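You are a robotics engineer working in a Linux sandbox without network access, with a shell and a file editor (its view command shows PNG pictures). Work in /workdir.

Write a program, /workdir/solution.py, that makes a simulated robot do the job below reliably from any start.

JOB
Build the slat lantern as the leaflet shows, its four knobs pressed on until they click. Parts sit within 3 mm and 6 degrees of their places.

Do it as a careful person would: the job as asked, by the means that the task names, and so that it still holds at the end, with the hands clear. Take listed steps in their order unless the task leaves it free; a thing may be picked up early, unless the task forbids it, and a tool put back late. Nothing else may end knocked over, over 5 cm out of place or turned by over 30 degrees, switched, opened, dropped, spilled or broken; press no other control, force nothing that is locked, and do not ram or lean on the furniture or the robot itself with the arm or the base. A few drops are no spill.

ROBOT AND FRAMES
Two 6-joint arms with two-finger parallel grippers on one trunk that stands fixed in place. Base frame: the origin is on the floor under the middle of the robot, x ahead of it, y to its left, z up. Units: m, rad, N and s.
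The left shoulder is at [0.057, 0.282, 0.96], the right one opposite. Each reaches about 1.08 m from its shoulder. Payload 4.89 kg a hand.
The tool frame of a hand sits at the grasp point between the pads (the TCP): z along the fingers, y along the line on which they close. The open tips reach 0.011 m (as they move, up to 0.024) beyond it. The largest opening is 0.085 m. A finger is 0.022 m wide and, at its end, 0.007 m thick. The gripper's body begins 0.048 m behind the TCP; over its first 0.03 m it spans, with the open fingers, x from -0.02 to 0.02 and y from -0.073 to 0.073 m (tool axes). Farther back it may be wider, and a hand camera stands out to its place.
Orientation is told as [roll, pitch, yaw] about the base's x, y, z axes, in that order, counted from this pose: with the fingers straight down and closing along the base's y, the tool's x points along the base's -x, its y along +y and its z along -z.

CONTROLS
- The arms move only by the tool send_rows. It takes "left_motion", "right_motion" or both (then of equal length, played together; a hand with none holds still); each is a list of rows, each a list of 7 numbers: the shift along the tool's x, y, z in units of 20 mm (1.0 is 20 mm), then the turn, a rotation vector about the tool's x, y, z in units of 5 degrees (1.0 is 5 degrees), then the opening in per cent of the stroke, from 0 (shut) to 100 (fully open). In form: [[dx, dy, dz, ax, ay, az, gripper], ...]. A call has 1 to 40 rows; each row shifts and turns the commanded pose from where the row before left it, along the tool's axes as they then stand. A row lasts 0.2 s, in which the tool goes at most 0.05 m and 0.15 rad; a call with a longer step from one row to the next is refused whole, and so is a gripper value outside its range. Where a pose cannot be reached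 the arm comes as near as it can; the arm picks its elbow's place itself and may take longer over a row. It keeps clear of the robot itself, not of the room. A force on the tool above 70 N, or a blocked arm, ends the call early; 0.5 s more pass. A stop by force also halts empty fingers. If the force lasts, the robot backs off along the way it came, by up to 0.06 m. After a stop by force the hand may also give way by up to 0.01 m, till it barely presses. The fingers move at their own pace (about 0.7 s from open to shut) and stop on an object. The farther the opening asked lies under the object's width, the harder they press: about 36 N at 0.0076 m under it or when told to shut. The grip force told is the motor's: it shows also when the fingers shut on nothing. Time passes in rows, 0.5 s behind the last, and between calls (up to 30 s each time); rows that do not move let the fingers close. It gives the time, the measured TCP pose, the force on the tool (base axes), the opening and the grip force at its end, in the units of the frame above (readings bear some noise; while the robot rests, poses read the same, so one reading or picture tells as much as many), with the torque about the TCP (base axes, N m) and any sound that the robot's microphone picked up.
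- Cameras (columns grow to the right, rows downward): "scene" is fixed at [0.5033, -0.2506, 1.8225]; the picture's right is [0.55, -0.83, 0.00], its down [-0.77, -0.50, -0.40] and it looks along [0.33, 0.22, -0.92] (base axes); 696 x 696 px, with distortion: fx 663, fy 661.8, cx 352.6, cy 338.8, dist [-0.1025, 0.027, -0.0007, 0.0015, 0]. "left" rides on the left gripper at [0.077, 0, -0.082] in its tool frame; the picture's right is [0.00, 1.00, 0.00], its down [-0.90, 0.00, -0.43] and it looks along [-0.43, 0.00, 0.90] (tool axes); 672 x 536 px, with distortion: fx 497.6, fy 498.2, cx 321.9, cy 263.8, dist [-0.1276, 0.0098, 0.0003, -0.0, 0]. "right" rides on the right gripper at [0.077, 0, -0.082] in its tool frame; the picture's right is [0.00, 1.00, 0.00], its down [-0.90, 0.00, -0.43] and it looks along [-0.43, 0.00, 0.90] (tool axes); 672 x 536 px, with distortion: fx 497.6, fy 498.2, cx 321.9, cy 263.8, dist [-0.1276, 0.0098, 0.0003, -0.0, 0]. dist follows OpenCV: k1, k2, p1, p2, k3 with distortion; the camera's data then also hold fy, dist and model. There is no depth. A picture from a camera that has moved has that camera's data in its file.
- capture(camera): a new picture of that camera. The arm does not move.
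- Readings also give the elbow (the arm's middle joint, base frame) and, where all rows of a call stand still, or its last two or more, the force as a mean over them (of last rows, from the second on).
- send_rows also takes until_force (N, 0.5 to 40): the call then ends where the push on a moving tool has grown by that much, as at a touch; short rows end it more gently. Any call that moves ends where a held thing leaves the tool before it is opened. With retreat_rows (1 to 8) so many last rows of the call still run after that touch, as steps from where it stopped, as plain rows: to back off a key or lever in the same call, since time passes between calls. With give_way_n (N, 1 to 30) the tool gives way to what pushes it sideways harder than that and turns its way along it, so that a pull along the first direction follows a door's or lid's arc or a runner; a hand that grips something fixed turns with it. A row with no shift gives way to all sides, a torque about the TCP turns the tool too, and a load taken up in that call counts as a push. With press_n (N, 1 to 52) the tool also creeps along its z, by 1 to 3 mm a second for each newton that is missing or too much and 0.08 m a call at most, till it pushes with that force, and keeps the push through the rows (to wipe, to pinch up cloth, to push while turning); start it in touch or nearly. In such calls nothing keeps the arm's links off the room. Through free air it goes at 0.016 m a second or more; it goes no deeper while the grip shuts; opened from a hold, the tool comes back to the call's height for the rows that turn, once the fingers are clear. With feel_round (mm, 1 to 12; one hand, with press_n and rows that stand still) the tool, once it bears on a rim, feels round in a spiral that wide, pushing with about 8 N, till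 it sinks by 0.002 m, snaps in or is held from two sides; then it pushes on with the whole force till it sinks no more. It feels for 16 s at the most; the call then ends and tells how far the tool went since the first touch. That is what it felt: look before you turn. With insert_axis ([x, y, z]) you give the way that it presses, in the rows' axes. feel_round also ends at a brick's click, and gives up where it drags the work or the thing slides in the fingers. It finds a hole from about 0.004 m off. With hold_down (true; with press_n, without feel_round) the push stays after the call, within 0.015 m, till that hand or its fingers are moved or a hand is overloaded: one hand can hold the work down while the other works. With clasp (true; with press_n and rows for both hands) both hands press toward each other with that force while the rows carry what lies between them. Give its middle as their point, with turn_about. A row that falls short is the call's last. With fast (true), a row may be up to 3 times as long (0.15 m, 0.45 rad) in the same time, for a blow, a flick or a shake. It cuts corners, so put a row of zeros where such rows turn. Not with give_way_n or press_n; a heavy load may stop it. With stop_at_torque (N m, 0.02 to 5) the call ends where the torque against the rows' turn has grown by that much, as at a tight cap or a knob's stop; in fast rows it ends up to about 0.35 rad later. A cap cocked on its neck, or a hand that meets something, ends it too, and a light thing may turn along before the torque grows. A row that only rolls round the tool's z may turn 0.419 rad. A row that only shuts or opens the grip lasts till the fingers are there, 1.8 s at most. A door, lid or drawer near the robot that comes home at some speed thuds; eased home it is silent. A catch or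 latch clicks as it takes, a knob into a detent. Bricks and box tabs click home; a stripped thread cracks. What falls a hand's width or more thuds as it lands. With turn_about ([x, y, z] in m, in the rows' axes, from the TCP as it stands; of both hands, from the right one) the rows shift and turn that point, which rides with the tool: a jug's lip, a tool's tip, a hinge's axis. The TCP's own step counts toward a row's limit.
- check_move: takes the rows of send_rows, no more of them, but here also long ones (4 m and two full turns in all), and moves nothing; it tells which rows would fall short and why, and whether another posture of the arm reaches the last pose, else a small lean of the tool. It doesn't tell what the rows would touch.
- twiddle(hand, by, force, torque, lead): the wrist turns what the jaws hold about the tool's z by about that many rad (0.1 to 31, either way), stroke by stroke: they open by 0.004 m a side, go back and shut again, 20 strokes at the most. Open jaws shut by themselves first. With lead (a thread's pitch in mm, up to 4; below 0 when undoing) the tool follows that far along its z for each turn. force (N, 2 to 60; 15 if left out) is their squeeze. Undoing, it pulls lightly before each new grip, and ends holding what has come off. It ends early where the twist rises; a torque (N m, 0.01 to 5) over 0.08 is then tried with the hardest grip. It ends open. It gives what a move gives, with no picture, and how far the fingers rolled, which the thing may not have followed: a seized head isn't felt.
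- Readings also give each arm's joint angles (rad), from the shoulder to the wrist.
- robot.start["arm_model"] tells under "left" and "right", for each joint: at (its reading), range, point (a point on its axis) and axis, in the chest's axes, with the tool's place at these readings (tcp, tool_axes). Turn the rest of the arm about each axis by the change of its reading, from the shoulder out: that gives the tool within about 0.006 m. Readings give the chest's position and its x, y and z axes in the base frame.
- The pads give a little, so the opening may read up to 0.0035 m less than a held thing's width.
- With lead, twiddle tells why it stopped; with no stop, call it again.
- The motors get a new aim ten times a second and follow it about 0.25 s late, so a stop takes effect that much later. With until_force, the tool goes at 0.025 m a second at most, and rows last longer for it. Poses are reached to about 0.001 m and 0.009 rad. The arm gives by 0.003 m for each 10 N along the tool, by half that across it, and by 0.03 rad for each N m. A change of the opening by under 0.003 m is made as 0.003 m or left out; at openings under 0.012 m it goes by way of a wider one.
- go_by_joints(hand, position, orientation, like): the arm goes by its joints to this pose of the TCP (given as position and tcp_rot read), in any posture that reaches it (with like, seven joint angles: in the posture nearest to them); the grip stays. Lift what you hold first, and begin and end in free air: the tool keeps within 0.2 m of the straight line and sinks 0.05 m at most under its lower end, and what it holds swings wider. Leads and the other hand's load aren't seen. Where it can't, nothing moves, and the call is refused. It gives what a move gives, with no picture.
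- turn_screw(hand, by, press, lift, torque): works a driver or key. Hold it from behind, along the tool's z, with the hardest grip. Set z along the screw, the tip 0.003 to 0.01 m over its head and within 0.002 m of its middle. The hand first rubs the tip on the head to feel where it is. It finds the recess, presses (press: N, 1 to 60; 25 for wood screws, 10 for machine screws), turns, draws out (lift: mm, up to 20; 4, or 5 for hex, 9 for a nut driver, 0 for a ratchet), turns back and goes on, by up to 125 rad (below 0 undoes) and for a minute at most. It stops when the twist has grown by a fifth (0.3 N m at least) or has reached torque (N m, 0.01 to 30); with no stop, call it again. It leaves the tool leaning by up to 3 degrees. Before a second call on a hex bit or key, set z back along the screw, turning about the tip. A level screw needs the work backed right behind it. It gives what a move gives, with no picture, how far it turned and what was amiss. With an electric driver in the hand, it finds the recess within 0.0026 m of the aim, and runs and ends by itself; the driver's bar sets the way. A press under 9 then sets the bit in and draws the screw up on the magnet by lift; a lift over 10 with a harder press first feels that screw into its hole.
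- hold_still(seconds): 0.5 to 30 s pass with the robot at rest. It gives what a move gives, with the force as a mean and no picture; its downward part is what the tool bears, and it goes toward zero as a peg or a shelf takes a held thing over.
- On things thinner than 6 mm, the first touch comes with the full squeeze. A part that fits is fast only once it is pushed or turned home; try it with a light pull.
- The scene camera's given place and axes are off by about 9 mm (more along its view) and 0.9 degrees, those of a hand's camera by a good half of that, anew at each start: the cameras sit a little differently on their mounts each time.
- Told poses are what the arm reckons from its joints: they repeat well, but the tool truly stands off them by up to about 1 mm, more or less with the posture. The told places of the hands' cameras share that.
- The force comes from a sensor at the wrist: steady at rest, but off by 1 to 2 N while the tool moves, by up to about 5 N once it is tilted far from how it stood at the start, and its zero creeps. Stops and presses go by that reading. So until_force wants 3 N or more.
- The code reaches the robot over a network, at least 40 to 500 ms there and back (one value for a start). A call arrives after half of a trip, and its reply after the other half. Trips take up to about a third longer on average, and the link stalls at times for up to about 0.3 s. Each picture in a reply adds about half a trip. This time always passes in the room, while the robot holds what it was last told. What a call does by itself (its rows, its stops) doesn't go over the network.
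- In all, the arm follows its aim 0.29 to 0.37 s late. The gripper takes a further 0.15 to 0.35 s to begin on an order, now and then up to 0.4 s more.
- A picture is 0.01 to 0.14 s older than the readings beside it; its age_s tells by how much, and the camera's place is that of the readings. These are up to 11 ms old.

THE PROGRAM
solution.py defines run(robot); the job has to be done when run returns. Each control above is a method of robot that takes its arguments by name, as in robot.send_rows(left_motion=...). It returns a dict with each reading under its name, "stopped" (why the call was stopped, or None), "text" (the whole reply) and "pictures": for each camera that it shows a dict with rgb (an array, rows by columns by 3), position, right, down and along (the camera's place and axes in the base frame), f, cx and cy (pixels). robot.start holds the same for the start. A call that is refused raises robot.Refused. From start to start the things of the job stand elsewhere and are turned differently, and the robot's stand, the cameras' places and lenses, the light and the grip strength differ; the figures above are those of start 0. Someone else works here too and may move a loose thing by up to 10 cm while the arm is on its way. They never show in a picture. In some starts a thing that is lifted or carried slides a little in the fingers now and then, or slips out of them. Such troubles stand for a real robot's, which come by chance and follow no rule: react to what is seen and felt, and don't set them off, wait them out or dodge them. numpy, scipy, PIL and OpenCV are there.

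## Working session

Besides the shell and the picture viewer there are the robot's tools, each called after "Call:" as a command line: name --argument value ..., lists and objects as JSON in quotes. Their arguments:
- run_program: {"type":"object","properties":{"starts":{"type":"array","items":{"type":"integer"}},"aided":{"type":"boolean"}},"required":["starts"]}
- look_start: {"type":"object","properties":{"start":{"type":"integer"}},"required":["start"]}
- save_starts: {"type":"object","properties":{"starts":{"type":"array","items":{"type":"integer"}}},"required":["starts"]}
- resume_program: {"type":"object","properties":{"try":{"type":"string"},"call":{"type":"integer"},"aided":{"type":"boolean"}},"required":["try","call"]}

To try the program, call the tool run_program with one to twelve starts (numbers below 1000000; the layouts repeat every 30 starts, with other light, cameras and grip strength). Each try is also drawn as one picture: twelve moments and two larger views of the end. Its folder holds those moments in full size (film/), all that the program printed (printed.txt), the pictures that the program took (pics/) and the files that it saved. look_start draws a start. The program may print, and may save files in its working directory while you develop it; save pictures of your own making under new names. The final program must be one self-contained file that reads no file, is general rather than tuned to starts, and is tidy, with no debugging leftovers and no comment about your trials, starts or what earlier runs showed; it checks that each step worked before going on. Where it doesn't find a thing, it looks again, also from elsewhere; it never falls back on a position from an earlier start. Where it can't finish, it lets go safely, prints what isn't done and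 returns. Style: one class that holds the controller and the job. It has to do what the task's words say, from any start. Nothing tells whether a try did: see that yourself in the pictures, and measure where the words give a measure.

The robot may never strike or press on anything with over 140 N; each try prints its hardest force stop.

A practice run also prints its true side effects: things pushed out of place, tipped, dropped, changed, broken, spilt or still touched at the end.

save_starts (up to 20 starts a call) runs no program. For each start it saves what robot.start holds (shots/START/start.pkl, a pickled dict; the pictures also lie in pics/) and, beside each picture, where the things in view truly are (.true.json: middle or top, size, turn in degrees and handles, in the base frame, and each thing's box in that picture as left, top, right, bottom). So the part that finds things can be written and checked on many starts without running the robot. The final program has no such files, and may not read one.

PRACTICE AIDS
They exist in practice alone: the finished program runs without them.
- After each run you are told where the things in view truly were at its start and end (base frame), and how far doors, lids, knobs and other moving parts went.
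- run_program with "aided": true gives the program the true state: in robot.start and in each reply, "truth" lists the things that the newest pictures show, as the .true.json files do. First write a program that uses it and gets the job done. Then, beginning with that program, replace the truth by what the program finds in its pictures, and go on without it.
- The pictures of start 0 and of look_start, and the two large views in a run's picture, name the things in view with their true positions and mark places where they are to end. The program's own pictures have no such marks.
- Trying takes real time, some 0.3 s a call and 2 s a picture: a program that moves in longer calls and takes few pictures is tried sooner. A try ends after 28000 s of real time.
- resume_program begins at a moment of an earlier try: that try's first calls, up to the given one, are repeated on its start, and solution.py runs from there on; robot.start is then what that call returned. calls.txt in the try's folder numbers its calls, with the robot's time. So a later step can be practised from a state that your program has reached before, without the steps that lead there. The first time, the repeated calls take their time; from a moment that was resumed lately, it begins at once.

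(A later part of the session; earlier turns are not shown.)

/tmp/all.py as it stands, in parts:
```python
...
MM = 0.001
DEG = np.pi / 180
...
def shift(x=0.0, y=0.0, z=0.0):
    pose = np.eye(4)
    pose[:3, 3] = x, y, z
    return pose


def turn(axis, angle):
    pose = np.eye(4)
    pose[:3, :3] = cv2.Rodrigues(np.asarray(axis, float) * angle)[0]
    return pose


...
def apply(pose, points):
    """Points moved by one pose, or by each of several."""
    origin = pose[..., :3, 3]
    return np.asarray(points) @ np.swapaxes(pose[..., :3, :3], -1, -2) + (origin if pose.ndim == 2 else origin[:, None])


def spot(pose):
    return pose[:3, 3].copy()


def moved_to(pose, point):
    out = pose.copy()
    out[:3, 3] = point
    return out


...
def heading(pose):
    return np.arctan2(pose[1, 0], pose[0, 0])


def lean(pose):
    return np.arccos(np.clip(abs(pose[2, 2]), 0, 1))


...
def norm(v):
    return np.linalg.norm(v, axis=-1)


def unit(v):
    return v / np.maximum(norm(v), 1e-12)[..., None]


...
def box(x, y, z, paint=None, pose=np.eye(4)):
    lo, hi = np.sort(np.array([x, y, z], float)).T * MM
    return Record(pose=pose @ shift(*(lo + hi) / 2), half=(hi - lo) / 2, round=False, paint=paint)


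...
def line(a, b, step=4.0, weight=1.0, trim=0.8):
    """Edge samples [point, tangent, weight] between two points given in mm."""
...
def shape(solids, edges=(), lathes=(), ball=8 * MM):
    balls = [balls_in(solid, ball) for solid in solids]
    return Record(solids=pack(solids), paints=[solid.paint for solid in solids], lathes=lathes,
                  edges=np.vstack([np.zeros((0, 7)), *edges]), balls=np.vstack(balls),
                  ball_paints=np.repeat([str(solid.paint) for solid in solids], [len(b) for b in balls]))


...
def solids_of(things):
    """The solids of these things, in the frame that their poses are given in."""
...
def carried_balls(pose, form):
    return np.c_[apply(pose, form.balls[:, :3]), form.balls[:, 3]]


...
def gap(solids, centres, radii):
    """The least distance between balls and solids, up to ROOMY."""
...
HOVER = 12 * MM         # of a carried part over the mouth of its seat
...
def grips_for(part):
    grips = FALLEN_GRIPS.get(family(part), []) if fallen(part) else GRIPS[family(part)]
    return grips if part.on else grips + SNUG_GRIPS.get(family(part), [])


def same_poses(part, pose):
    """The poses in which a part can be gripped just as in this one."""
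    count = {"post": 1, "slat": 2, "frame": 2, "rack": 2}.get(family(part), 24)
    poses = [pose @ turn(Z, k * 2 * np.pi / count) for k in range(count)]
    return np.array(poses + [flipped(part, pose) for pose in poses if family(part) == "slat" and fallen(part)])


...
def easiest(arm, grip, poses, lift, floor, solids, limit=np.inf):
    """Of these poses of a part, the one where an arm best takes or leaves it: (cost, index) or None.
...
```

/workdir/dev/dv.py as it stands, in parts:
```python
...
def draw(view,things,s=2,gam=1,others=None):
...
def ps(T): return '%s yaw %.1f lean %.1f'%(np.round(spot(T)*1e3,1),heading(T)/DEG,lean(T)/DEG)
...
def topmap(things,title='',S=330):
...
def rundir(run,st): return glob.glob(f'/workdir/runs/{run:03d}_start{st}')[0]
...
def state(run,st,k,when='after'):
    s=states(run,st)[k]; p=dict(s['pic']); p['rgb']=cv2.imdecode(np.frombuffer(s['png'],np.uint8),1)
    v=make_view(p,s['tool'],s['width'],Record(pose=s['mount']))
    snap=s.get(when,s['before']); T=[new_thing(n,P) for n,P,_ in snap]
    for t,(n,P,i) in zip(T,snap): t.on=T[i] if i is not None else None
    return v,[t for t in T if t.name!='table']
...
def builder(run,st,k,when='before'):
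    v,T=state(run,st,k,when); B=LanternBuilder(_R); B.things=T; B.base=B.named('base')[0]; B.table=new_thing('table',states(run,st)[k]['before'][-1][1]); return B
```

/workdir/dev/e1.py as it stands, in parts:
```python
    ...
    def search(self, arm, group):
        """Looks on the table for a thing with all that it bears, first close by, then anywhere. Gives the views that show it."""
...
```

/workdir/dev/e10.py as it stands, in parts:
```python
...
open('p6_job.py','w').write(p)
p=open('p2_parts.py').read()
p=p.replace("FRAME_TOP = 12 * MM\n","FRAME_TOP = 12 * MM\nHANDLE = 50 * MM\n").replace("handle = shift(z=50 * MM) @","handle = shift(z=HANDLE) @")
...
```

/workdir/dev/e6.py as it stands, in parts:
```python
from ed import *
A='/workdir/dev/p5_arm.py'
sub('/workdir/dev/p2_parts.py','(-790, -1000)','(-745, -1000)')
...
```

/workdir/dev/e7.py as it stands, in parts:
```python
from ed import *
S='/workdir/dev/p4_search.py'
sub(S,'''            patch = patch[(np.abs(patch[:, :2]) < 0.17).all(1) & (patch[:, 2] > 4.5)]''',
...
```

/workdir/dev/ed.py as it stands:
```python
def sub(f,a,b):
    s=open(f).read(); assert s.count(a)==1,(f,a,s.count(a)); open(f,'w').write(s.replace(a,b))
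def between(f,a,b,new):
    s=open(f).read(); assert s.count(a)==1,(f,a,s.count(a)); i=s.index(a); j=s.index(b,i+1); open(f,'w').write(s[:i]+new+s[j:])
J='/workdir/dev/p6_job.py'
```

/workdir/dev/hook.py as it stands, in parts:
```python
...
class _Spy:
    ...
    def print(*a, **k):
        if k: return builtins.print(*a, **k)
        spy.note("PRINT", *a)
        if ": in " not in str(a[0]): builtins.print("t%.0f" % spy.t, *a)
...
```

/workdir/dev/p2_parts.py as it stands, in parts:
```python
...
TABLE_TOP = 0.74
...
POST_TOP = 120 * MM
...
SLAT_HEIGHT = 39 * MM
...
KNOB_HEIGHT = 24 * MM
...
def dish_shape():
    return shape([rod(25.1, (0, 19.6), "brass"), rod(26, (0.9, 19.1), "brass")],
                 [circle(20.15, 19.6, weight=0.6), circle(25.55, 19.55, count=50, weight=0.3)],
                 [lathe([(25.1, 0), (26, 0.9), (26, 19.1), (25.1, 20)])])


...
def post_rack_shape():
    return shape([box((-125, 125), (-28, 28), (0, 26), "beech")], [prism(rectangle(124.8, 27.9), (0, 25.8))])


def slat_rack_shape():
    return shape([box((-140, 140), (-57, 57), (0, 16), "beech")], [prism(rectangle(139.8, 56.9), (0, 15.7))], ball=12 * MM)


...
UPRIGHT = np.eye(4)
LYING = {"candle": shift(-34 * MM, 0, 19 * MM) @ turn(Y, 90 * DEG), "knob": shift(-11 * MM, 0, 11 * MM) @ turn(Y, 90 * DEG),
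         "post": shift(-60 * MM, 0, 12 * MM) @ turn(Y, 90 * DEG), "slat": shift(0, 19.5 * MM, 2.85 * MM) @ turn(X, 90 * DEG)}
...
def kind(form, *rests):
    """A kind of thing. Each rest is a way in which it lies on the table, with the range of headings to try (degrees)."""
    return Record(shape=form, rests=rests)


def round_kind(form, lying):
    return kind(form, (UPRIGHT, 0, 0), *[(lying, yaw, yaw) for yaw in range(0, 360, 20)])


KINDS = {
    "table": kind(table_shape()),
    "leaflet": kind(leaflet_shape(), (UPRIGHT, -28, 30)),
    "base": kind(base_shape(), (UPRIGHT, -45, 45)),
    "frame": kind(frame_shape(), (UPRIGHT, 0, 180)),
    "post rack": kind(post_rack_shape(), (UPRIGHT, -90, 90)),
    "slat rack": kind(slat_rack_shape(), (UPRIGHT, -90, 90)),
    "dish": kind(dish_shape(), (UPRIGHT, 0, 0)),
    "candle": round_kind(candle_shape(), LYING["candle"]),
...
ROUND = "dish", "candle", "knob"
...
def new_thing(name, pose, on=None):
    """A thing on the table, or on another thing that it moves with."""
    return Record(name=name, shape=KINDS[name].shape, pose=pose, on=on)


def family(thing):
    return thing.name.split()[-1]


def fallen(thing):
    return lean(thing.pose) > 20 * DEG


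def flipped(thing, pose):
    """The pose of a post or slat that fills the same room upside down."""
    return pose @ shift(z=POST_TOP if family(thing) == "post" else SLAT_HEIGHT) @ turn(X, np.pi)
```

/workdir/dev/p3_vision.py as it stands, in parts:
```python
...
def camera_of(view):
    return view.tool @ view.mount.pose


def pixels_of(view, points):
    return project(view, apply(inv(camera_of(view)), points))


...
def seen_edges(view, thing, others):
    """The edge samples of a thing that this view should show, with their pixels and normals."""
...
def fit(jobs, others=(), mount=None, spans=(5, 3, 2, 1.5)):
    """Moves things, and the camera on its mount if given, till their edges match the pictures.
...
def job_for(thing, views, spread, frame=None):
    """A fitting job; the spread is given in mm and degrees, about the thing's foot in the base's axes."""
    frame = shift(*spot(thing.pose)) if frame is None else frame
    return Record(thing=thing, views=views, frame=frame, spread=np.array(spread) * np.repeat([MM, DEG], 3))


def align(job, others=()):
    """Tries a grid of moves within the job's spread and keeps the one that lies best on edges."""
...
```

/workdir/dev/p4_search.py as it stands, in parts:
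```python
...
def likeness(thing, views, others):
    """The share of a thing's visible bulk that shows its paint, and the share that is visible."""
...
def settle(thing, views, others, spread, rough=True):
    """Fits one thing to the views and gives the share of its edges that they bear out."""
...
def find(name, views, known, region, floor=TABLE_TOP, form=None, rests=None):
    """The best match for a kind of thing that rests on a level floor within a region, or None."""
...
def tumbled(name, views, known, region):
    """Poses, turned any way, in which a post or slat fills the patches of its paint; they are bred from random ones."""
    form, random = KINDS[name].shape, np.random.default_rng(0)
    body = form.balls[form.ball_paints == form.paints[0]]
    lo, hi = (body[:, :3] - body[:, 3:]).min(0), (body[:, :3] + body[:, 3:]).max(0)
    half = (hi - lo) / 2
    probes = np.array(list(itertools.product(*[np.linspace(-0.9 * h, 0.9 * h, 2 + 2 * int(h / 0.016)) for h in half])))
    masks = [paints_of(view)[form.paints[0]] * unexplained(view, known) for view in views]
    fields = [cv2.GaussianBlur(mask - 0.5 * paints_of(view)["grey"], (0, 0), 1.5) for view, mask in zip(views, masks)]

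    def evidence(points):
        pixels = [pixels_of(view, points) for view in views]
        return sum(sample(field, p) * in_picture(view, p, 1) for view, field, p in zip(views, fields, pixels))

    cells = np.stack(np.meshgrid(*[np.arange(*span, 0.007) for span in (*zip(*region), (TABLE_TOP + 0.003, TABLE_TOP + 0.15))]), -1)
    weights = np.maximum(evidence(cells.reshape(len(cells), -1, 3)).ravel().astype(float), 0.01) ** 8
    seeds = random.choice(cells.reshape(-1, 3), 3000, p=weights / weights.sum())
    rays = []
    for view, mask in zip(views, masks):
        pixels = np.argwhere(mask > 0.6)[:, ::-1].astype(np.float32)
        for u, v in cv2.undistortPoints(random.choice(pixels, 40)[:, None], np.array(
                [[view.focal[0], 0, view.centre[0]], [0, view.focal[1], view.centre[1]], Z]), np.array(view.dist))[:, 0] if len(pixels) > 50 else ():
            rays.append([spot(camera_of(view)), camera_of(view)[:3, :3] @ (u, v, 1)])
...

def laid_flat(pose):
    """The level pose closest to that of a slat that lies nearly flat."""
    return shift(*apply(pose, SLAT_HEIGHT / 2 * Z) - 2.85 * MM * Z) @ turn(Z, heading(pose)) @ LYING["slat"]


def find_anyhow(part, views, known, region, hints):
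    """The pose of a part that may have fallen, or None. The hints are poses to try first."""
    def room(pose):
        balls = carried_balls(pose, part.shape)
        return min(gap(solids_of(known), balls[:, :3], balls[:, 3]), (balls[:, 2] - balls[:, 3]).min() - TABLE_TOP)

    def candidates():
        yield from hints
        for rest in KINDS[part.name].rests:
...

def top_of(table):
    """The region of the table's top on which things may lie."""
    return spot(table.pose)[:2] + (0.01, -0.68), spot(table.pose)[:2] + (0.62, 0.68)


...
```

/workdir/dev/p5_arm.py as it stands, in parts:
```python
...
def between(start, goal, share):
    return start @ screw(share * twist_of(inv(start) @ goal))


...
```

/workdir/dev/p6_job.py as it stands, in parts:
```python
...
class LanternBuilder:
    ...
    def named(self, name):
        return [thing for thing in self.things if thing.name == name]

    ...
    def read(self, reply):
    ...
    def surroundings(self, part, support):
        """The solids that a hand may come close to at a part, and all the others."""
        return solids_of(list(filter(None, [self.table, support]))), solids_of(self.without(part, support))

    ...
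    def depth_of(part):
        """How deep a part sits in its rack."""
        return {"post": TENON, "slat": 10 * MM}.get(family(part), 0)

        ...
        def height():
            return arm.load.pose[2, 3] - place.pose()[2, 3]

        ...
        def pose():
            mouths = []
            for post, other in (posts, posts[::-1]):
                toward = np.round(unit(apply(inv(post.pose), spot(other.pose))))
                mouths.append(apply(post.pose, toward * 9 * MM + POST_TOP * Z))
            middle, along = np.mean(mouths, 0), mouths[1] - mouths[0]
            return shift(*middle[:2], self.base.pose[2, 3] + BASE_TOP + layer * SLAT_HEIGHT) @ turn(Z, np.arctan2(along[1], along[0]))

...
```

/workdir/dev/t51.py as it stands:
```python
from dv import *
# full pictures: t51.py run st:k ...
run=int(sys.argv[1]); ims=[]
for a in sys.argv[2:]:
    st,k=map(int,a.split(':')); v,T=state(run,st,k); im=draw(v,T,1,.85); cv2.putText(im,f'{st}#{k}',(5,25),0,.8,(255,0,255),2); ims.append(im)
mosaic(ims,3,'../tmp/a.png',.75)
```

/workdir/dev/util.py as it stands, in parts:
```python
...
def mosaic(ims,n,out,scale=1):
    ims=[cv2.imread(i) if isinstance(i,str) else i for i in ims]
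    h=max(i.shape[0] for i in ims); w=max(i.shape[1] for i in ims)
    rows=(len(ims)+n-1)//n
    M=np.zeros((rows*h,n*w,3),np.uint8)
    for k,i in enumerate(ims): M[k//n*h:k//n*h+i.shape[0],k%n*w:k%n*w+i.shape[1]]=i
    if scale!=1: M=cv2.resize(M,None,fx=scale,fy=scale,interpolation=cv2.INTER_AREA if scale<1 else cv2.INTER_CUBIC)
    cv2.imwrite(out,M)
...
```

```bash
cd /workdir/dev; cat > t52.py <<'EOF'
from dv import *
ims=[]
for st,k in ((93,190),(93,225),(89,71),(89,183),(86,195)):
    B=builder(19,st,k); ims.append(topmap([B.table]+B.things,f'{st}#{k}',S=480))
    print(st,k,[(t.name,ps(t.pose)) for t in B.things if fallen(t)], ps(B.base.pose), ps(B.named('slat rack')[0].pose), ps(B.named('leaflet')[0].pose))
mosaic(ims,2,'../tmp/a.png',1)
EOF
OMP_NUM_THREADS=1 python t52.py
```

```text
93 190 [('teal slat', '[861.4  94.3 741.8] yaw -14.4 lean 90.0')] [726.9 -10.  738.5] yaw -90.6 lean 0.3 [808.  186.4 740.3] yaw 4.2 lean 0.2 [1068.9   35.8  740.1] yaw -9.5 lean 0.0
93 225 [('teal slat', '[893.7  58.7 742.8] yaw -14.2 lean 90.0')] [726.3 -10.3 738.8] yaw -90.6 lean 0.3 [808.4 186.1 739.4] yaw 4.1 lean 0.1 [1068.9   35.8  740.1] yaw -9.5 lean 0.0
89 71 [] [724.8 -14.  739.3] yaw 36.1 lean 0.1 [802.1 182.8 739.8] yaw 9.4 lean 0.1 [1021.2 -114.3  739.9] yaw -2.6 lean 0.0
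89 183 [('yellow slat', '[745.6 125.5 740. ] yaw 142.1 lean 60.0')] [724.8 -13.4 739.2] yaw 35.8 lean 0.2 [801.9 183.4 739.4] yaw 9.4 lean 0.2 [1021.2 -114.3  739.9] yaw -2.6 lean 0.0
86 195 [] [710.   11.2 741.1] yaw -91.3 lean 0.1 [824.8 255.2 740.5] yaw 0.0 lean 0.2 [1053.7    4.   740.1] yaw -2.4 lean 0.0
```

View /workdir/tmp/a.png

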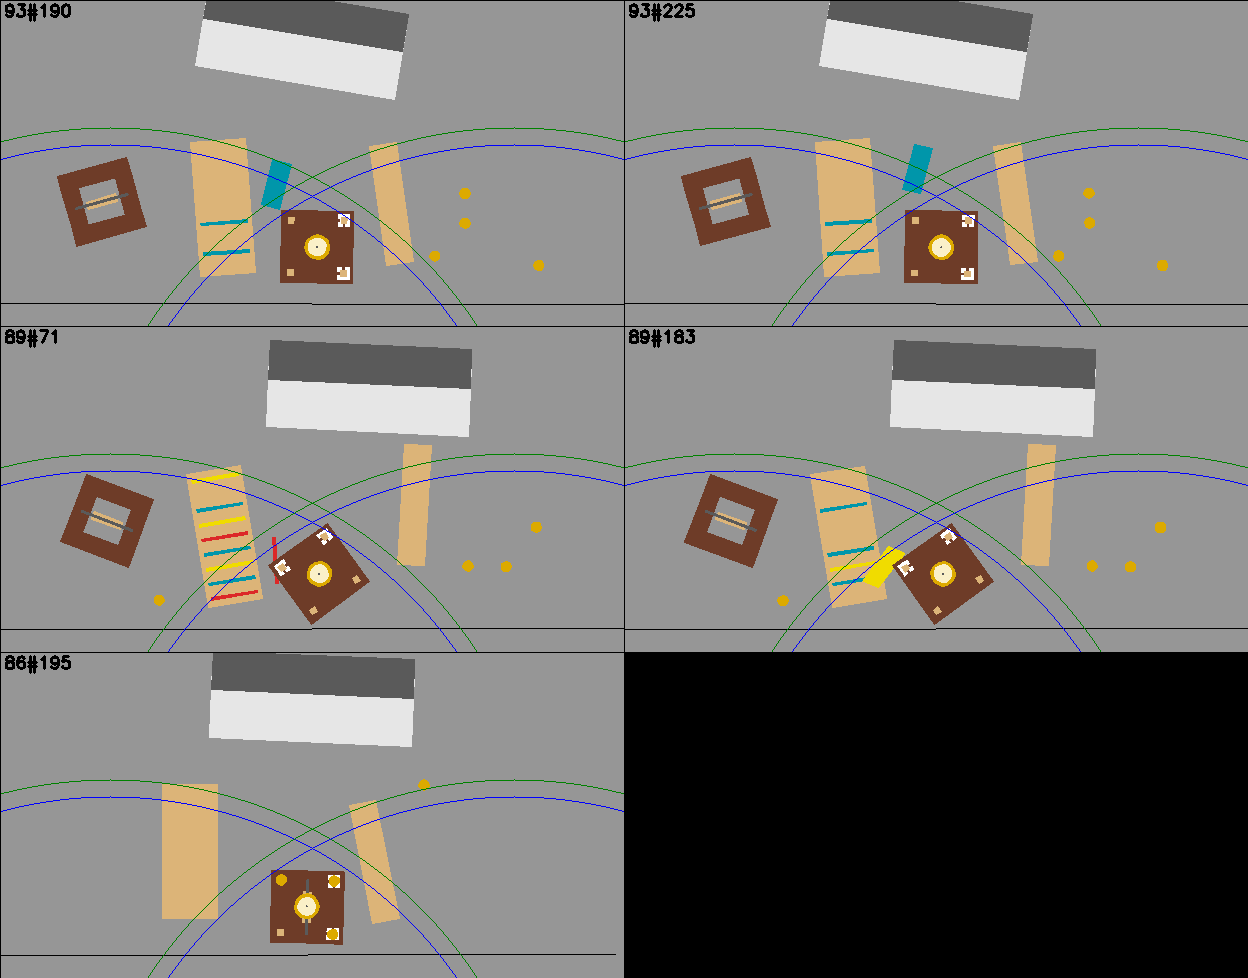

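```bash
cd /workdir/dev; grep -n "PRINT\|TAKE\|FOUND" ../runs/019_start88/trace.txt | sed -n 25,62p | cut -c1-140; 
```

```text
555:     TAKE yellow slat left w6 tilt 0->0 the left grooves cost 0.6
575:PRINT DROP yellow slat row 1/26 [882.0, 115.0, 859.0]
581:PRINT the yellow slat has slipped out of the fingers
582:PRINT looking for the yellow slat
589:     FOUND yellow slat ([840.9, 105.4, 759.1], 'z', [1.0, -0.01, -0.0], 'x', [0.01, 1.0, -0.0]) 0.91/31
611:PRINT looking for the yellow slat
619:     FOUND yellow slat ([881.3, 70.2, 758.2], 'z', [-1.0, -0.0, 0.0], 'x', [0.0, -1.0, 0.0]) 1.00/62
620:     TAKE yellow slat left w39 tilt 0->0 a spare place cost 1.5
652:     TAKE yellow slat left w39 tilt 40->50 its rack cost 1.0
672:PRINT looking for the slat rack
683:PRINT looking for the slat rack
694:PRINT looking for the slat rack
705:PRINT looking for the slat rack
716:PRINT looking for the slat rack
727:PRINT looking for the slat rack
738:PRINT looking for the slat rack
749:PRINT looking for the slat rack
760:PRINT looking for the slat rack
771:PRINT looking for the slat rack
778:PRINT DROP yellow slat row 8/11 [864.0, 108.0, 866.0]
784:PRINT the yellow slat has slipped out of the fingers
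785:PRINT looking for the yellow slat
792:     FOUND yellow slat ([949.0, 100.8, 750.7], 'z', [-0.12, 0.99, 0.03], 'x', [-0.98, -0.13, 0.16]) 0.72/1947
793:     TAKE yellow slat left w39 tilt 31->50 its rack cost 1.6
834:     TAKE yellow slat left w6 tilt 60->30 its rack cost 1.0
870:     TAKE yellow slat left w6 tilt 0->0 the left grooves cost 0.6
919:PRINT yellow slat: in the left grooves
920:     TAKE yellow slat left w6 tilt 10->10 the back grooves cost 1.2
968:PRINT yellow slat: in the back grooves
969:     TAKE yellow slat right w6 tilt 0->0 the right grooves cost 0.7
1022:PRINT yellow slat: in the right grooves
1023:     TAKE teal slat left w6 tilt 0->0 the left grooves cost 0.2
1073:PRINT teal slat: in the left grooves
1074:     TAKE teal slat right w6 tilt 0->0 the back grooves cost 0.3
1127:PRINT teal slat: in the back grooves
1151:     TAKE teal slat right w6 tilt 0->0 the right grooves cost 0.2
1204:PRINT teal slat: in the right grooves
1205:     TAKE frame left w16 tilt 0->0 its place over the pins cost 0.2
```

```bash
cd /workdir/dev; sed -n 664,686p ../runs/019_start88/trace.txt | cut -c1-190; k=$(sed -n 664,672p ../runs/019_start88/trace.txt | grep -o "LOOK#[0-9]*" | tail -1 | tr -dc 0-9); echo $k; sed -n 875,925p ../runs/019_start93/trace.txt | sed 's/install\/bring\/put_right\/carry\///' | cut -c1-150; OMP_NUM_THREADS=1 python t51.py 19 88:$k 88:$((k+4)) 93:148
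```

```text
430 t819 L install/bring/put_right/carry/take/take/shut_on/set_opening rows 1  p [700.5, 440.1, 764.5] F [0.6, 0.6, 8.7] w 38.7  
431 t821 L install/bring/put_right/carry/take/take/glide rows 5  p [699.8, 440.2, 783.6] F [-1.4, 1.5, -1.6] w 38.7  
432 LOOK#116 left install/bring/put_right/carry/take/take/look
     fit_load yellow slat d [-0.35, 0.45, 0.9] [-0.05, 1.35, 0.07] sup 0.59/40 0.96/40
433 t827 L install/bring/put_right/carry/put/travel rows 24  p [863.8, 107.3, 864.6] F [3.5, 0.2, 0.2] w 38.7  
434 LOOK#117 left install/bring/put_right/carry/put/look
     fit_load yellow slat d [-0.17, -0.15, 0.03] [-0.04, 0.12, 0.07] sup 0.86/40
     refit slat rack d [0.0, 0.0, 0.0] [0.0, 0.0, 0.0] sup 1.00/10 1.00/10 1.00/10
PRINT looking for the slat rack
435 t832 L install/bring/put_right/carry/put/seek/glances/peer/travel rows 16  p [762.4, 102.6, 959.8] F [0.8, 0.0, -0.2] w 38.7  
436 LOOK#118 left install/bring/put_right/carry/put/seek/glances/peer/look
437 t836 L install/bring/put_right/carry/put/seek/glances/peer/travel rows 12  p [706.5, 141.4, 952.0] F [1.9, -0.5, 0.2] w 38.7  
438 LOOK#119 left install/bring/put_right/carry/put/seek/glances/peer/look
439 t840 L install/bring/put_right/carry/put/seek/glances/peer/travel rows 12  p [690.8, 53.0, 937.5] F [1.4, -0.7, -1.0] w 38.7  
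440 LOOK#120 left install/bring/put_right/carry/put/seek/glances/peer/look
441 t845 L install/bring/put_right/carry/put/travel rows 11  p [863.4, 107.6, 866.2] F [2.7, -0.2, 0.1] w 38.7  
442 LOOK#121 left install/bring/put_right/carry/put/look
     fit_load yellow slat d [-0.01, 0.01, -0.02] [-0.0, 0.03, -0.06] sup 0.96/40
     refit slat rack d [0.0, -0.0, 0.0] [0.0, 0.0, 0.0] sup 0.00/0 0.00/0 0.39/90
PRINT looking for the slat rack
443 t850 L install/bring/put_right/carry/put/seek/glances/peer/travel rows 16  p [763.6, 101.5, 960.7] F [0.6, -0.4, 0.0] w 38.7  
444 LOOK#122 left install/bring/put_right/carry/put/seek/glances/peer/look
445 t854 L install/bring/put_right/carry/put/seek/glances/peer/travel rows 12  p [706.5, 141.1, 951.5] F [1.5, 0.4, 0.1] w 38.7  
117
     fit_load teal slat d [-0.56, -0.01, -0.16] [0.08, -0.08, -0.11] sup 0.97/37
560 t931 L put/travel rows 32  p [927.8, 235.6, 828.9] F [-0.7, -0.1, 0.9] w 6.0  
561 LOOK#149 left put/look
     fit_load teal slat d [0.0, 0.0, -0.0] [0.0, 0.0, 0.0] sup 0.12/38 0.31/38 0.32/37
562 t934 L put/check_load/glide rows 6  p [927.6, 235.4, 879.2] F [-0.1, -0.2, 0.7] w 6.0  
563 LOOK#150 left put/check_load/look
     fit_load teal slat d [-1.46, 13.12, -23.66] [17.95, 1.63, -0.01] sup 0.12/76 0.31/73 0.29/80 0.66/76 0.65/77 0.34/85 0.32/72 0.95/71
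     refit slat rack d [0.23, -0.34, 0.05] [0.0, -0.0, -0.02] sup 0.96/40
564 t938 L put/steer/glide rows 9  p [927.6, 241.0, 842.2] F [-0.2, -0.4, 1.3] w 6.0  
565 t939 L put/steer/glide rows 2  p [927.9, 239.8, 841.9] F [-0.1, -0.3, 1.0] w 6.0  
566 t940 L put/steer/glide rows 2  p [927.9, 239.8, 841.9] F [-0.2, -0.4, 0.8] w 6.0  
567 t941 L put/steer/glide rows 2  p [928.8, 241.0, 841.7] F [-0.7, -0.6, 0.9] w 6.0  
568 t944 L put/glide rows 9 {'until_force': 4.0} p [927.8, 239.6, 813.2] F [-0.9, -0.2, 1.5] w 6.0  
569 LOOK#151 left put/look
     refit slat rack d [0.37, -0.7, 0.18] [0.01, -0.0, 0.31] sup 0.97/35
570 t945 L put/steer/glide rows 2  p [927.8, 239.6, 813.2] F [-0.5, -0.5, 1.5] w 6.0  
571 t946 L put/steer/glide rows 2  p [928.4, 241.0, 813.0] F [-0.9, -0.7, 1.2] w 6.0  
572 t947 L put/steer/glide rows 2  p [928.5, 239.8, 813.0] F [-1.0, -0.3, 1.3] w 6.0  
573 t948 L put/steer/glide rows 2  p [928.5, 239.9, 813.0] F [-0.9, -0.2, 1.2] w 6.0  
574 t950 L put/lower/meets/glide rows 5 {'until_force': 4.0} p [927.9, 240.0, 805.7] F [-0.8, -0.1, 1.8] w 6.0  
575 t951 L put/lower/meets/glide rows 2 {'until_force': 4.0} p [928.1, 240.7, 804.4] F [-0.4, 0.1, 3.3] w 6.0  
576 t952 L put/lower/meets/glide rows 5 {'until_force': 4.0} p [928.0, 240.7, 804.4] F [-0.3, -0.3, 2.5] w 6.0 TOUCH {'stopped in row 3 (left hand)': 
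577 t956 L put/glide rows 11  p [927.9, 240.3, 841.7] F [-0.5, 0.0, 0.5] w 6.0  
578 LOOK#152 left put/look
     fit_load teal slat d [-0.12, 1.07, 3.83] [-3.14, -0.24, -0.09] sup 0.56/36 0.72/36 0.87/36
     refit slat rack d [-0.39, 1.02, 0.13] [0.01, -0.01, -0.3] sup 0.99/36
579 t957 L put/steer/glide rows 3  p [928.8, 236.9, 840.8] F [-0.7, -0.1, 0.6] w 6.0  
580 t958 L put/steer/glide rows 2  p [928.7, 237.0, 840.7] F [-0.6, -0.2, 0.5] w 6.0  
581 t960 L put/steer/glide rows 2  p [927.9, 236.7, 840.5] F [-0.6, 0.0, 0.7] w 6.0  
582 t961 L put/steer/glide rows 2  p [927.9, 236.7, 840.4] F [-0.5, -0.1, 0.7] w 6.0  
583 t963 L put/glide rows 9 {'until_force': 4.0} p [928.0, 237.5, 812.4] F [-0.7, -0.8, 1.2] w 6.0  
584 LOOK#153 left put/look
     refit slat rack d [0.39, -0.94, 0.07] [0.0, 0.0, 0.28] sup 1.00/35
585 t964 L put/steer/glide rows 2  p [928.2, 236.4, 812.0] F [-0.5, -0.5, 1.3] w 6.0  
586 t966 L put/steer/glide rows 2  p [928.3, 236.4, 812.1] F [-0.5, -0.4, 1.3] w 6.0  
587 t968 L put/lower/meets/glide rows 6 {'until_force': 4.0} p [928.8, 237.2, 804.7] F [-0.7, -0.7, 2.0] w 6.0 TOUCH {'stopped in row 6 (left hand)': 
588 t971 L put/glide rows 11  p [928.7, 237.4, 841.1] F [-0.4, -0.5, 0.3] w 6.0  
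589 LOOK#154 left put/look
     fit_load teal slat d [0.05, -0.21, 3.0] [-2.73, -0.25, 0.02] sup 0.59/36 0.72/36 0.86/36
     refit slat rack d [-0.15, 0.69, 0.01] [0.0, -0.0, -0.18] sup 0.94/38
590 t972 L put/steer/glide rows 2  p [929.2, 235.3, 839.8] F [-0.7, -0.1, 0.5] w 6.0  
591 t973 L put/steer/glide rows 2  p [929.6, 234.4, 839.7] F [-0.6, -0.4, 0.5] w 6.0  
592 t974 L put/steer/glide rows 2  p [929.6, 234.4, 839.8] F [-0.7, -0.2, 0.8] w 6.0  
593 t976 L put/steer/glide rows 2  p [929.5, 235.4, 839.7] F [-0.6, -0.3, 0.5] w 6.0  
594 t978 L put/glide rows 9 {'until_force': 4.0} p [929.8, 234.5, 814.1] F [-1.3, -0.3, 1.9] w 6.0 TOUCH {'stopped in row 9 (left hand)': "the force o
595 t980 L put/glide rows 8  p [929.3, 234.4, 840.0] F [-0.6, -0.5, 0.4] w 6.0  
596 LOOK#155 left put/look
     fit_load teal slat d [-0.08, 0.17, -0.09] [0.12, 0.05, 0.01] sup 0.85/36
     refit slat rack d [-0.57, -0.19, 0.01] [0.0, 0.0, -0.11] sup 0.98/37
597 t982 L put/steer/glide rows 2  p [927.9, 234.0, 839.7] F [-0.4, -0.1, 0.7] w 6.0  
598 t983 L put/steer/glide rows 2  p [927.9, 234.0, 839.6] F [-0.3, -0.2, 0.6] w 6.0  
```

View /workdir/tmp/a.png

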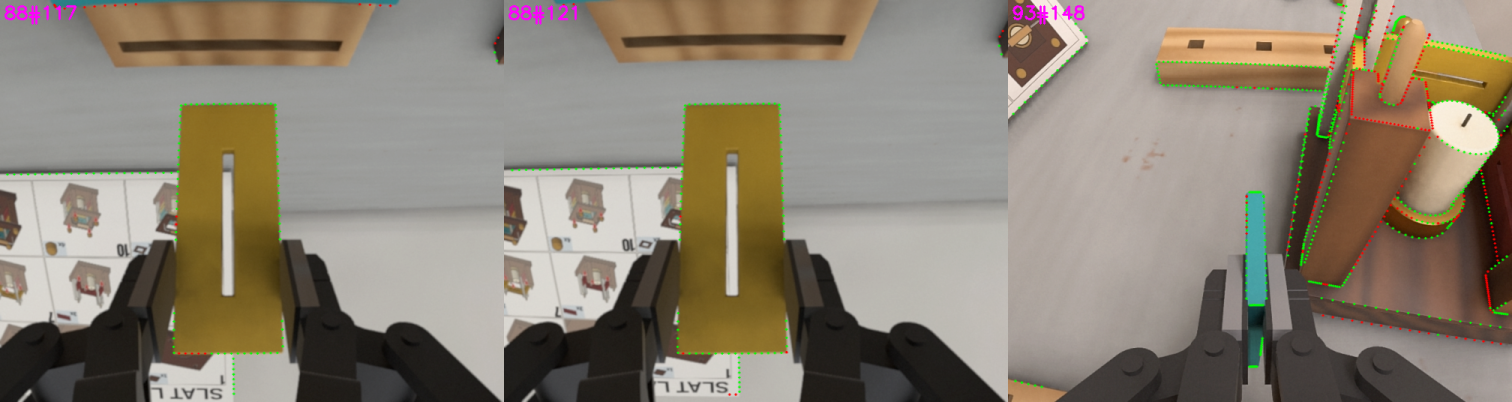

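```bash
cd /workdir/dev; cat > t53.py <<'EOF'
from dv import *
v,T=state(19,88,117,'before')
r=[t for t in T if t.name=='slat rack'][0]; print(ps(r.pose),spot(camera_of(v)))
print(len(seen_edges(v,r,[]).points))
for t in T:
    if t is not r:
        n=len(seen_edges(v,r,[t]).points); print(t.name,n,ps(t.pose)) if n<len(seen_edges(v,r,[]).points) else 0
EOF
OMP_NUM_THREADS=1 python t53.py
```

```text
[762.8 117.3 740. ] yaw -5.1 lean 0.1 [0.75 0.12 0.86]
0
```

```bash
cd /workdir/dev; cp p6_job.py p6_job.v7.bak; mkdir -p v7; cp p[1-6]_*.py v7/; rm -f v7/*.bak; cat t45.py; cat > t54.py <<'EOF'
from dv import *
# map of graspability: t54.py name
def handy(B,part):
    here=B.surroundings(part,None); poses=same_poses(part,part.pose)
    return any(easiest(a,g,poses,B.depth_of(part)+HOVER,*here) for g in grips_for(part) for a in B.arms)
ims=[]; rng=np.random.default_rng(0)
for name,(run,st,k) in (('knob',(19,86,195)),('red slat',(19,93,225))):
    B=builder(run,st,k); B.things=[t for t in B.things if not fallen(t)]; im=topmap([B.table]+B.things,name,S=600); t0=time.time(); n=ok=0
    for x in np.arange(.64,1.04,.025):
        for y in np.arange(-.3,.3,.025):
            p=new_thing(name,shift(x,y,TABLE_TOP)@turn(Z,rng.uniform(0,7))@LYING[name.split()[-1]]); b=carried_balls(p.pose,p.shape)
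            if gap(solids_of(B.things),b[:,:3],b[:,3])<0: continue
            B.things.append(p); h=handy(B,p); B.things.pop(); n+=1; ok+=h
            px=lambda q:(int((0.65-q[1])*600),int((1.24-q[0])*600)); ax=p.pose[:3,2 if name=='knob' else 0]*.008
            cv2.line(im,px(np.r_[x,y,0]-ax),px(np.r_[x,y,0]+ax),(0,160,0) if h else (0,0,255),2)
    print(name,ok,n,time.time()-t0); ims.append(im[60:,150:630])
mosaic(ims,2,'../tmp/a.png',1.3)
EOF
OMP_NUM_THREADS=1 python t54.py
```

```text
from dv import *
def views_of(run,st,ks):
    V=[state(run,st,k,'before') for k in ks]; return [v for v,T in V],V[-1][1]
V0,T=views_of(18,79,(120,121,122))
real=min([t for t in T if t.name=='yellow slat' and t.on is None],key=lambda t:t.pose[2,3])
COLOR={'teal slat':(45,135,145),'red slat':(170,60,55),'corner post':(215,210,200),'door post':(120,85,70)}
def synth(name,pose,rng):
    out=[]
    for v in V0:
        S=3; big=cv2.resize(v.rgb,None,fx=S,fy=S,interpolation=cv2.INTER_LINEAR); eye=spot(camera_of(v)); th=new_thing(name,pose); faces=[]
        for P,h,r,c in zip(th.shape.solids.pose,th.shape.solids.half,th.shape.solids.round,th.shape.paints):
            W=pose@P
            for ax in range(3):
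                for s in(-1,1):
                    n=W[:3,ax]*s; ctr=spot(W)+n*h[ax]
                    if n@(eye-ctr)<=0: continue
                    a,b=[W[:3,i]*h[i] for i in range(3) if i!=ax]; q=[ctr+a+b,ctr+a-b,ctr-a-b,ctr-a+b]
                    pts=np.concatenate([np.linspace(q[i],q[(i+1)%4],8) for i in range(4)])
                    col=np.array(COLOR[name] if c!='beech' else (205,160,105))*(0.72+0.28*(n@unit(np.array([.3,.2,1]))))
                    faces.append((norm(spot(W)-eye),pts,col))
        if 'slat' in name:
            s=np.sign(apply(inv(pose),eye)[1]); q=apply(pose,np.array([(-25,2.85*s,17.7),(25,2.85*s,17.7),(25,2.85*s,21.3),(-25,2.85*s,21.3)])*MM)
            faces.append((0,np.concatenate([np.linspace(q[i],q[(i+1)%4],8) for i in range(4)]),np.array([60,55,55.])))
        for d,pts,col in sorted(faces,key=lambda f:-f[0]):
            cv2.fillPoly(big,[np.round(((pixels_of(v,pts)+.5)*S-.5)*16).astype(np.int32)],col.tolist(),cv2.LINE_8,4)
        rgb=cv2.GaussianBlur(cv2.resize(big,v.rgb.shape[1::-1],interpolation=cv2.INTER_AREA),(0,0),.5)
        p=dict(rgb=np.clip(rgb+rng.normal(0,1,rgb.shape),0,255),f=v.focal[0],fy=v.focal[1],cx=v.centre[0],cy=v.centre[1],dist=v.dist)
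        out.append(make_view(p,v.tool,.085,v.mount))
    return out
def err(part,a,b):
    best=9
    for q in ([b,b@turn(Z,np.pi),flipped(part,b),flipped(part,b)@turn(Z,np.pi)] if 'slat' in part.name else [b@turn(Z,k*np.pi/2) for k in range(4)]):
        best=min(best,norm(apply(a,part.shape.balls[:,:3])-apply(q,part.shape.balls[:,:3])).max())
    return best*1e3
if __name__=='__main__':
    rng=np.random.default_rng(1); known=[t for t in T if t is not real]; res=[]; t0=time.time()
    for i in range(int(sys.argv[1])):
        name=['teal slat','red slat','teal slat','corner post','red slat','door post'][i%6]
        while 1:
            pose=turn(Z,rng.uniform(0,7))@turn(unit(np.r_[rng.normal(size=2),0]),rng.choice([rng.uniform(5,15),rng.uniform(15,60)])*DEG)@LYING[name.split()[1]]
            part=new_thing(name,pose); b=carried_balls(pose,part.shape)
            pose=shift(rng.uniform(.68,.8),rng.uniform(.3,.42),TABLE_TOP-(b[:,2]-b[:,3]).min())@pose; b=carried_balls(pose,part.shape)
            if gap(solids_of(T),b[:,:3],b[:,3])>.004 and all(in_picture(v,pixels_of(v,b[:,:3]),5).all() and not hidden(solids_of([v.gripper]),spot(camera_of(v)),b[:,:3],MM).any() for v in V0): break
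        V=synth(name,pose,rng); c=np.array([.79,.36]); region=(c-.18,c+.18)
        e0=[min(err(part,p,pose),err(part,flipped(part,p),pose)) for p in tumbled(name,V,known,region)]
        got=find_anyhow(part,V,known,region,[])
        res.append('%s%.0f>%s'%(name[0],min(e0),'None' if got is None else '%.1f'%err(part,got,pose)))
    print(*res,'%.0fs'%(time.time()-t0))
    for ks in ((109,110,111),(120,121,122),(126,127,128),(102,103,104)):
        V,T=views_of(18,79,ks)
        part=min([t for t in T if t.name=='yellow slat' and t.on is None],key=lambda t:t.pose[2,3]); known=[t for t in T if t is not part]
        c=spot(part.pose)[:2]; got=find_anyhow(part,V,known,(c-.18,c+.18),[])
        print(ks,None if got is None else (np.round(apply(got,SLAT_HEIGHT/2*Z)*1e3,1).tolist(),np.round(got[2,:3],2).tolist(),'%.2f'%settle(new_thing(part.name,got),V,known,(.1,)*6,False)))
knob 203 252 14.313847064971924
red slat 84 112 2.0650482177734375
```

View /workdir/tmp/a.png

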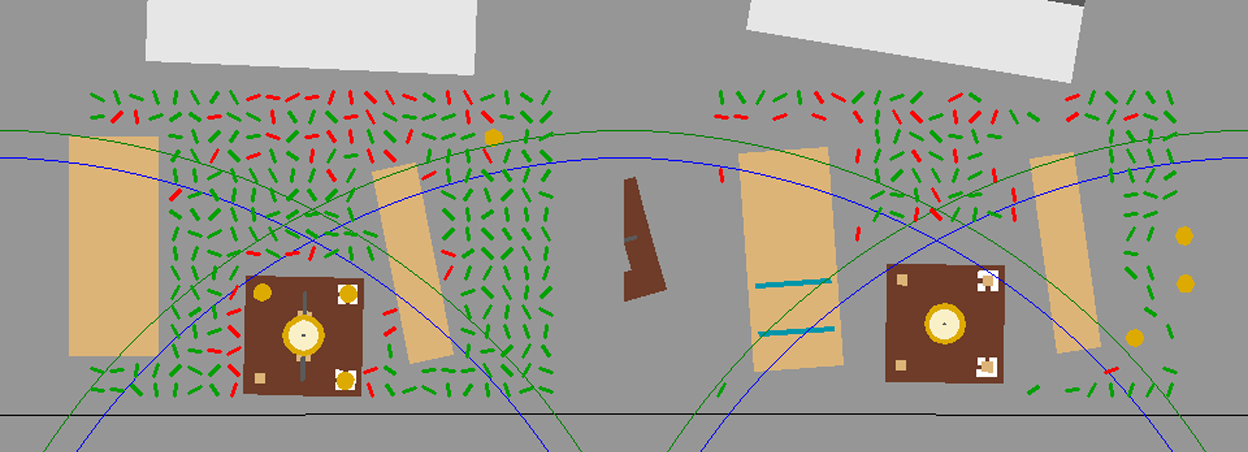

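```bash
cd /workdir/dev; cat > e11.py <<'EOF'
from ed import *
P2,P4,P5='p2_parts.py','p4_search.py','p5_arm.py'
sub(P2,'box((-125, 125), (-28, 28), (0, 26), "beech")','box((-124.8, 124.8), (-27.9, 27.9), (0, 25.8), "beech")')
sub(P2,'box((-140, 140), (-57, 57), (0, 16), "beech")','box((-139.8, 139.8), (-56.9, 56.9), (0, 15.7), "beech")')
between(P2,'LYING = {','ON_END','''LYING = {"dish": shift(-10 * MM, 0, 26 * MM) @ turn(Y, 90 * DEG),
         "candle": shift(-34 * MM, 0, 19 * MM) @ turn(Y, 90 * DEG),
         "knob": shift(-11 * MM, 0, 11 * MM) @ turn(Y, 90 * DEG),
         "post": shift(-60 * MM, 0, 12 * MM) @ turn(Y, 90 * DEG),
         "slat": shift(0, 19.5 * MM, 2.85 * MM) @ turn(X, 90 * DEG)}
HEIGHTS = {"dish": 20 * MM, "candle": 68.5 * MM, "knob": KNOB_HEIGHT, "post": POST_TOP, "slat": SLAT_HEIGHT}
UPSIDE_DOWN = {name: shift(z=height) @ turn(X, np.pi) for name, height in HEIGHTS.items()}
''')
sub(P2,'kind(dish_shape(), (UPRIGHT, 0, 0))','round_kind(dish_shape(), LYING["dish"])')
between(P2,'def fallen(thing)','    return pose @ shift(z=POST_TOP if','''def fallen(thing):
    return lean(thing.pose) > 20 * DEG or thing.name in ROUND and thing.pose[2, 2] < 0


def flipped(thing, pose):
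    """The pose of a part that fills the same room upside down."""
''')
sub(P2,'    return pose @ shift(z=POST_TOP if family(thing) == "post" else SLAT_HEIGHT) @ turn(X, np.pi)','    return pose @ UPSIDE_DOWN[family(thing)]')
sub(P4,'in which a post or slat fills','in which a part fills')
sub(P4,'''for h in half])))
    masks''','''for h in half])))
    if name in ROUND:
        probes[:, :2] = unit(probes[:, :2]) * np.abs(probes[:, :2]).max(1, keepdims=True)
    masks''')
sub(P4,'TABLE_TOP + 0.15))]','TABLE_TOP + 0.19))]')
between(P4,'def find_anyhow','def top_of','''def placings(part, views, known, region):
    """Poses worth trying for a part that has fallen: at rest on the table, and then any way up at any height."""
    rests = KINDS[part.name].rests
    for rest in rests:
        found = find(part.name, views, known, region, rests=[rest])
        yield from [found.pose] if found else []
    for pose in tumbled(part.name, views, known, region) if family(part) in HEIGHTS else ():
        middle = HEIGHTS[family(part)] / 2 * Z
        if family(part) == "slat":
            if abs(pose[2, 1]) > 0.8:
                yield shift(*apply(pose, middle) - 2.85 * MM * Z) @ turn(Z, heading(pose)) @ LYING["slat"]
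            yield pose if pose[2, 2] > 0 else flipped(part, pose)
        elif family(part) == "post":
            yield from [way @ turn(Z, k * 90 * DEG) for way in (pose, flipped(part, pose)) for k in range(4)]
        else:
            yield from (pose, flipped(part, pose))
            for rest, yaw, _ in rests:
                yield moved_to(turn(Z, yaw * DEG) @ rest, apply(pose, middle)) @ shift(*-middle)


def find_anyhow(part, views, known, region, hints):
    """The pose of a part that may have fallen, or None. The hints are poses to try first."""
    def room(pose):
        balls = carried_balls(pose, part.shape)
        return min(gap(solids_of(known), balls[:, :3], balls[:, 3]), (balls[:, 2] - balls[:, 3]).min() - TABLE_TOP)

    def edges_borne_out(pose):
        job, = fit([job_for(new_thing(part.name, pose), views, (1, 1, 1, 1, 1, 1))], known)
        return job.seen * (job.support - 0.5)

    middle, extent = part.shape.balls[:, :3].mean(0), np.ptp(part.shape.balls[:, :3], axis=0)
    best, merit = None, 0.55
    for count, pose in enumerate(itertools.chain(hints, placings(part, views, known, region))):
        trial = new_thing(part.name, pose)
        level = abs(np.sin(2 * lean(pose))) < 0.02 if KINDS[part.name].rests else abs(pose[2, 1]) > 0.9999
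        if level and room(pose) < -4 * MM:
            continue
        turning = np.zeros(3) if level else np.array([12, 12, 0]) if part.name in ROUND else np.where(extent == extent.max(), 12, 3)
        for share in (1, 0.4):
            align(job_for(trial, views, share * np.r_[3, 3, 3, turning], trial.pose @ shift(*middle)), known)
        tipping = 0.2 if level else 4
        support = settle(trial, views, known, (3, 3, 3, tipping, tipping, 4), rough=False) + 0.05 * level
        if support > merit and room(trial.pose) < 6 * MM and likeness(trial, views, known)[0] > 0.25:
            best, merit = trial, support
        if merit > 0.85 and not fallen(best) and count <= len(hints):
            break
    if best and part.name == "dish":    # it has the same outline either way up
        return max(best.pose, flipped(part, best.pose), key=edges_borne_out)
    return best and best.pose


''')
s=open(P4).read(); i=s.index('def laid_flat'); j=s.index('def placings'); open(P4,'w').write(s[:i]+s[j:])
EOF
python e11.py; cat > t55.py <<'EOF'
from dv import *
# replay every locate of a run: t55.py run st [name]
run=int(sys.argv[1]); ims=[]
for st in sys.argv[2].split(','):
  st=int(st); L=open(rundir(run,st)+'/trace.txt').read().split('\n'); seen=0
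  for i,l in enumerate(L):
    if 'FOUND' in l and any(w in l for w in sys.argv[3].split(',')):
        ks=[]
        for m in L[i-1::-1]:
            if 'LOOK#' in m and 'glances' in m: ks.insert(0,int(re.search(r'#(\d+)',m)[1]))
            elif 'PRINT' in m or 'FOUND' in m: break
        if len(ks)!=3 or seen>=int(sys.argv[4]): continue
        seen+=1
        name=re.search(r'FOUND (.*?) (\(|None)',l)[1]; V=[state(run,st,k,'before') for k in ks]; T=V[-1][1]; V=[v for v,_ in V]
        c=np.mean([apply(v.tool,(0.015,0,0.22)) for v in V],0)[:2]
        part=min([t for t in T if t.name==name and t.on is None],key=lambda t:norm(spot(t.pose)[:2]-c)); known=[t for t in T if t is not part]
        t0=time.time(); got=find_anyhow(part,V,known,(np.maximum(c-.18,[.61,-1]),c+.18),[])
        print(st,ks[0],l.strip()[6:95],'\n     ->',None if got is None else (np.round(spot(got)*1e3,1),got[:3,2],'%.2f'%settle(new_thing(name,got),V,known,(.1,)*6,False)),'%.0fs'%(time.time()-t0))
        if got is not None:
            part.pose=got; v=max(V,key=lambda v:len(seen_edges(v,part,known).points)); p=pixels_of(v,apply(got,part.shape.balls[:,:3])).mean(0).astype(int)*2; im=np.pad(draw(v,[part],2,.85,known),((140,140),(140,140),(0,0)))[p[1]:p[1]+280,p[0]:p[0]+280].copy()
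            cv2.putText(im,f'{st}#{ks[0]}',(5,20),0,.6,(255,0,255),2); ims.append(im)
if ims: mosaic(ims,5,'../tmp/a.png',1)
EOF
OMP_NUM_THREADS=1 python t55.py 19 84,86,88,89,91,93,95 dish,candle,knob 3
```

```text
84 14 dish None 0.88/43 
     -> (array([ 982.7, -266.9,  766.6]), array([-0.97,  0.23, -0.  ]), '0.80') 19s
84 17 dish None 0.88/43 
     -> (array([ 982.8, -267. ,  766.4]), array([-0.97,  0.26,  0.  ]), '0.71') 18s
84 20 dish None 0.88/43 
     -> None 5s
86 33 dish ([710.8, 11.7, 762.3], 'z', [0.0, 0.0, 1.0], 'x', [0.88, 0.48, -0.0]) 0.93/43 
     -> (array([711.4,  11.9, 762.1]), array([-0.04, -0.02,  1.  ]), '0.81') 10s
86 186 knob None 0.96/37 
     -> (array([1007.4,    5.2,  751. ]), array([-0.99, -0.12,  0.  ]), '0.88') 6s
86 189 knob None 0.96/37 
     -> (array([ 964.2, -231.8,  740.1]), array([0., 0., 1.]), '0.92') 1s
88 229 knob ([801.2, -367.3, 739.1], 'z', [0.0, 0.0, 1.0], 'x', [1.0, -0.0, -0.0]) 0.96/186 
     -> (array([ 801.2, -367.3,  739.1]), array([0., 0., 1.]), '0.96') 1s
88 252 knob ([786.7, -425.5, 749.9], 'z', [-0.94, 0.33, -0.0], 'x', [0.0, -0.0, -1.0]) 1.00/25 
     -> (array([ 786.7, -425.6,  749.8]), array([-0.94,  0.34, -0.  ]), '0.93') 21s
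89 21 dish ([950.8, -349.5, 739.1], 'z', [-0.0, -0.0, 1.0], 'x', [1.0, -0.0, 0.0]) 0.90/42 
     -> (array([ 950.8, -349.5,  739.1]), array([-0., -0.,  1.]), '0.75') 11s
89 35 candle ([725.1, -13.5, 766.6], 'z', [-0.0, -0.0, 1.0], 'x', [0.93, 0.36, 0.0]) 0.92/26 
     -> (array([725. , -13.5, 838.9]), array([ 0., -0., -1.]), '0.91') 22s
91 14 dish ([695.0, -397.1, 738.6], 'z', [-0.0, -0.0, 1.0], 'x', [0.97, -0.26, 0.0]) 0.93/45 
     -> (array([ 695. , -397.1,  738.6]), array([-0., -0.,  1.]), '0.78') 13s
91 21 dish ([715.2, -449.3, 739.6], 'z', [0.0, 0.0, 1.0], 'x', [1.0, -0.0, -0.0]) 0.93/45 
     -> (array([ 715.2, -449.3,  739.6]), array([0., 0., 1.]), '0.83') 1s
91 35 candle None 0.88/27 
     -> None 2s
93 21 dish ([992.9, -320.3, 739.9], 'z', [-0.0, 0.0, 1.0], 'x', [1.0, 0.0, 0.0]) 0.87/44 
     -> (array([ 992.9, -320.3,  739.9]), array([-0.,  0.,  1.]), '0.76') 10s
95 28 candle ([713.3, -43.1, 767.9], 'z', [0.0, 0.0, 1.0], 'x', [0.96, 0.29, -0.0]) 0.96/26 
     -> (array([706. , -37.2, 768.7]), array([ 0.11, -0.09,  0.99]), '0.58') 18s
95 186 knob None 0.88/24 
     -> (array([ 719.1, -281.1,  750.2]), array([-0.03,  0.21,  0.98]), '0.81') 2s
95 189 knob None 0.88/24 
     -> (array([ 721.1, -269.3,  763.8]), array([-0.09,  0.21,  0.97]), '0.54') 4s
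```

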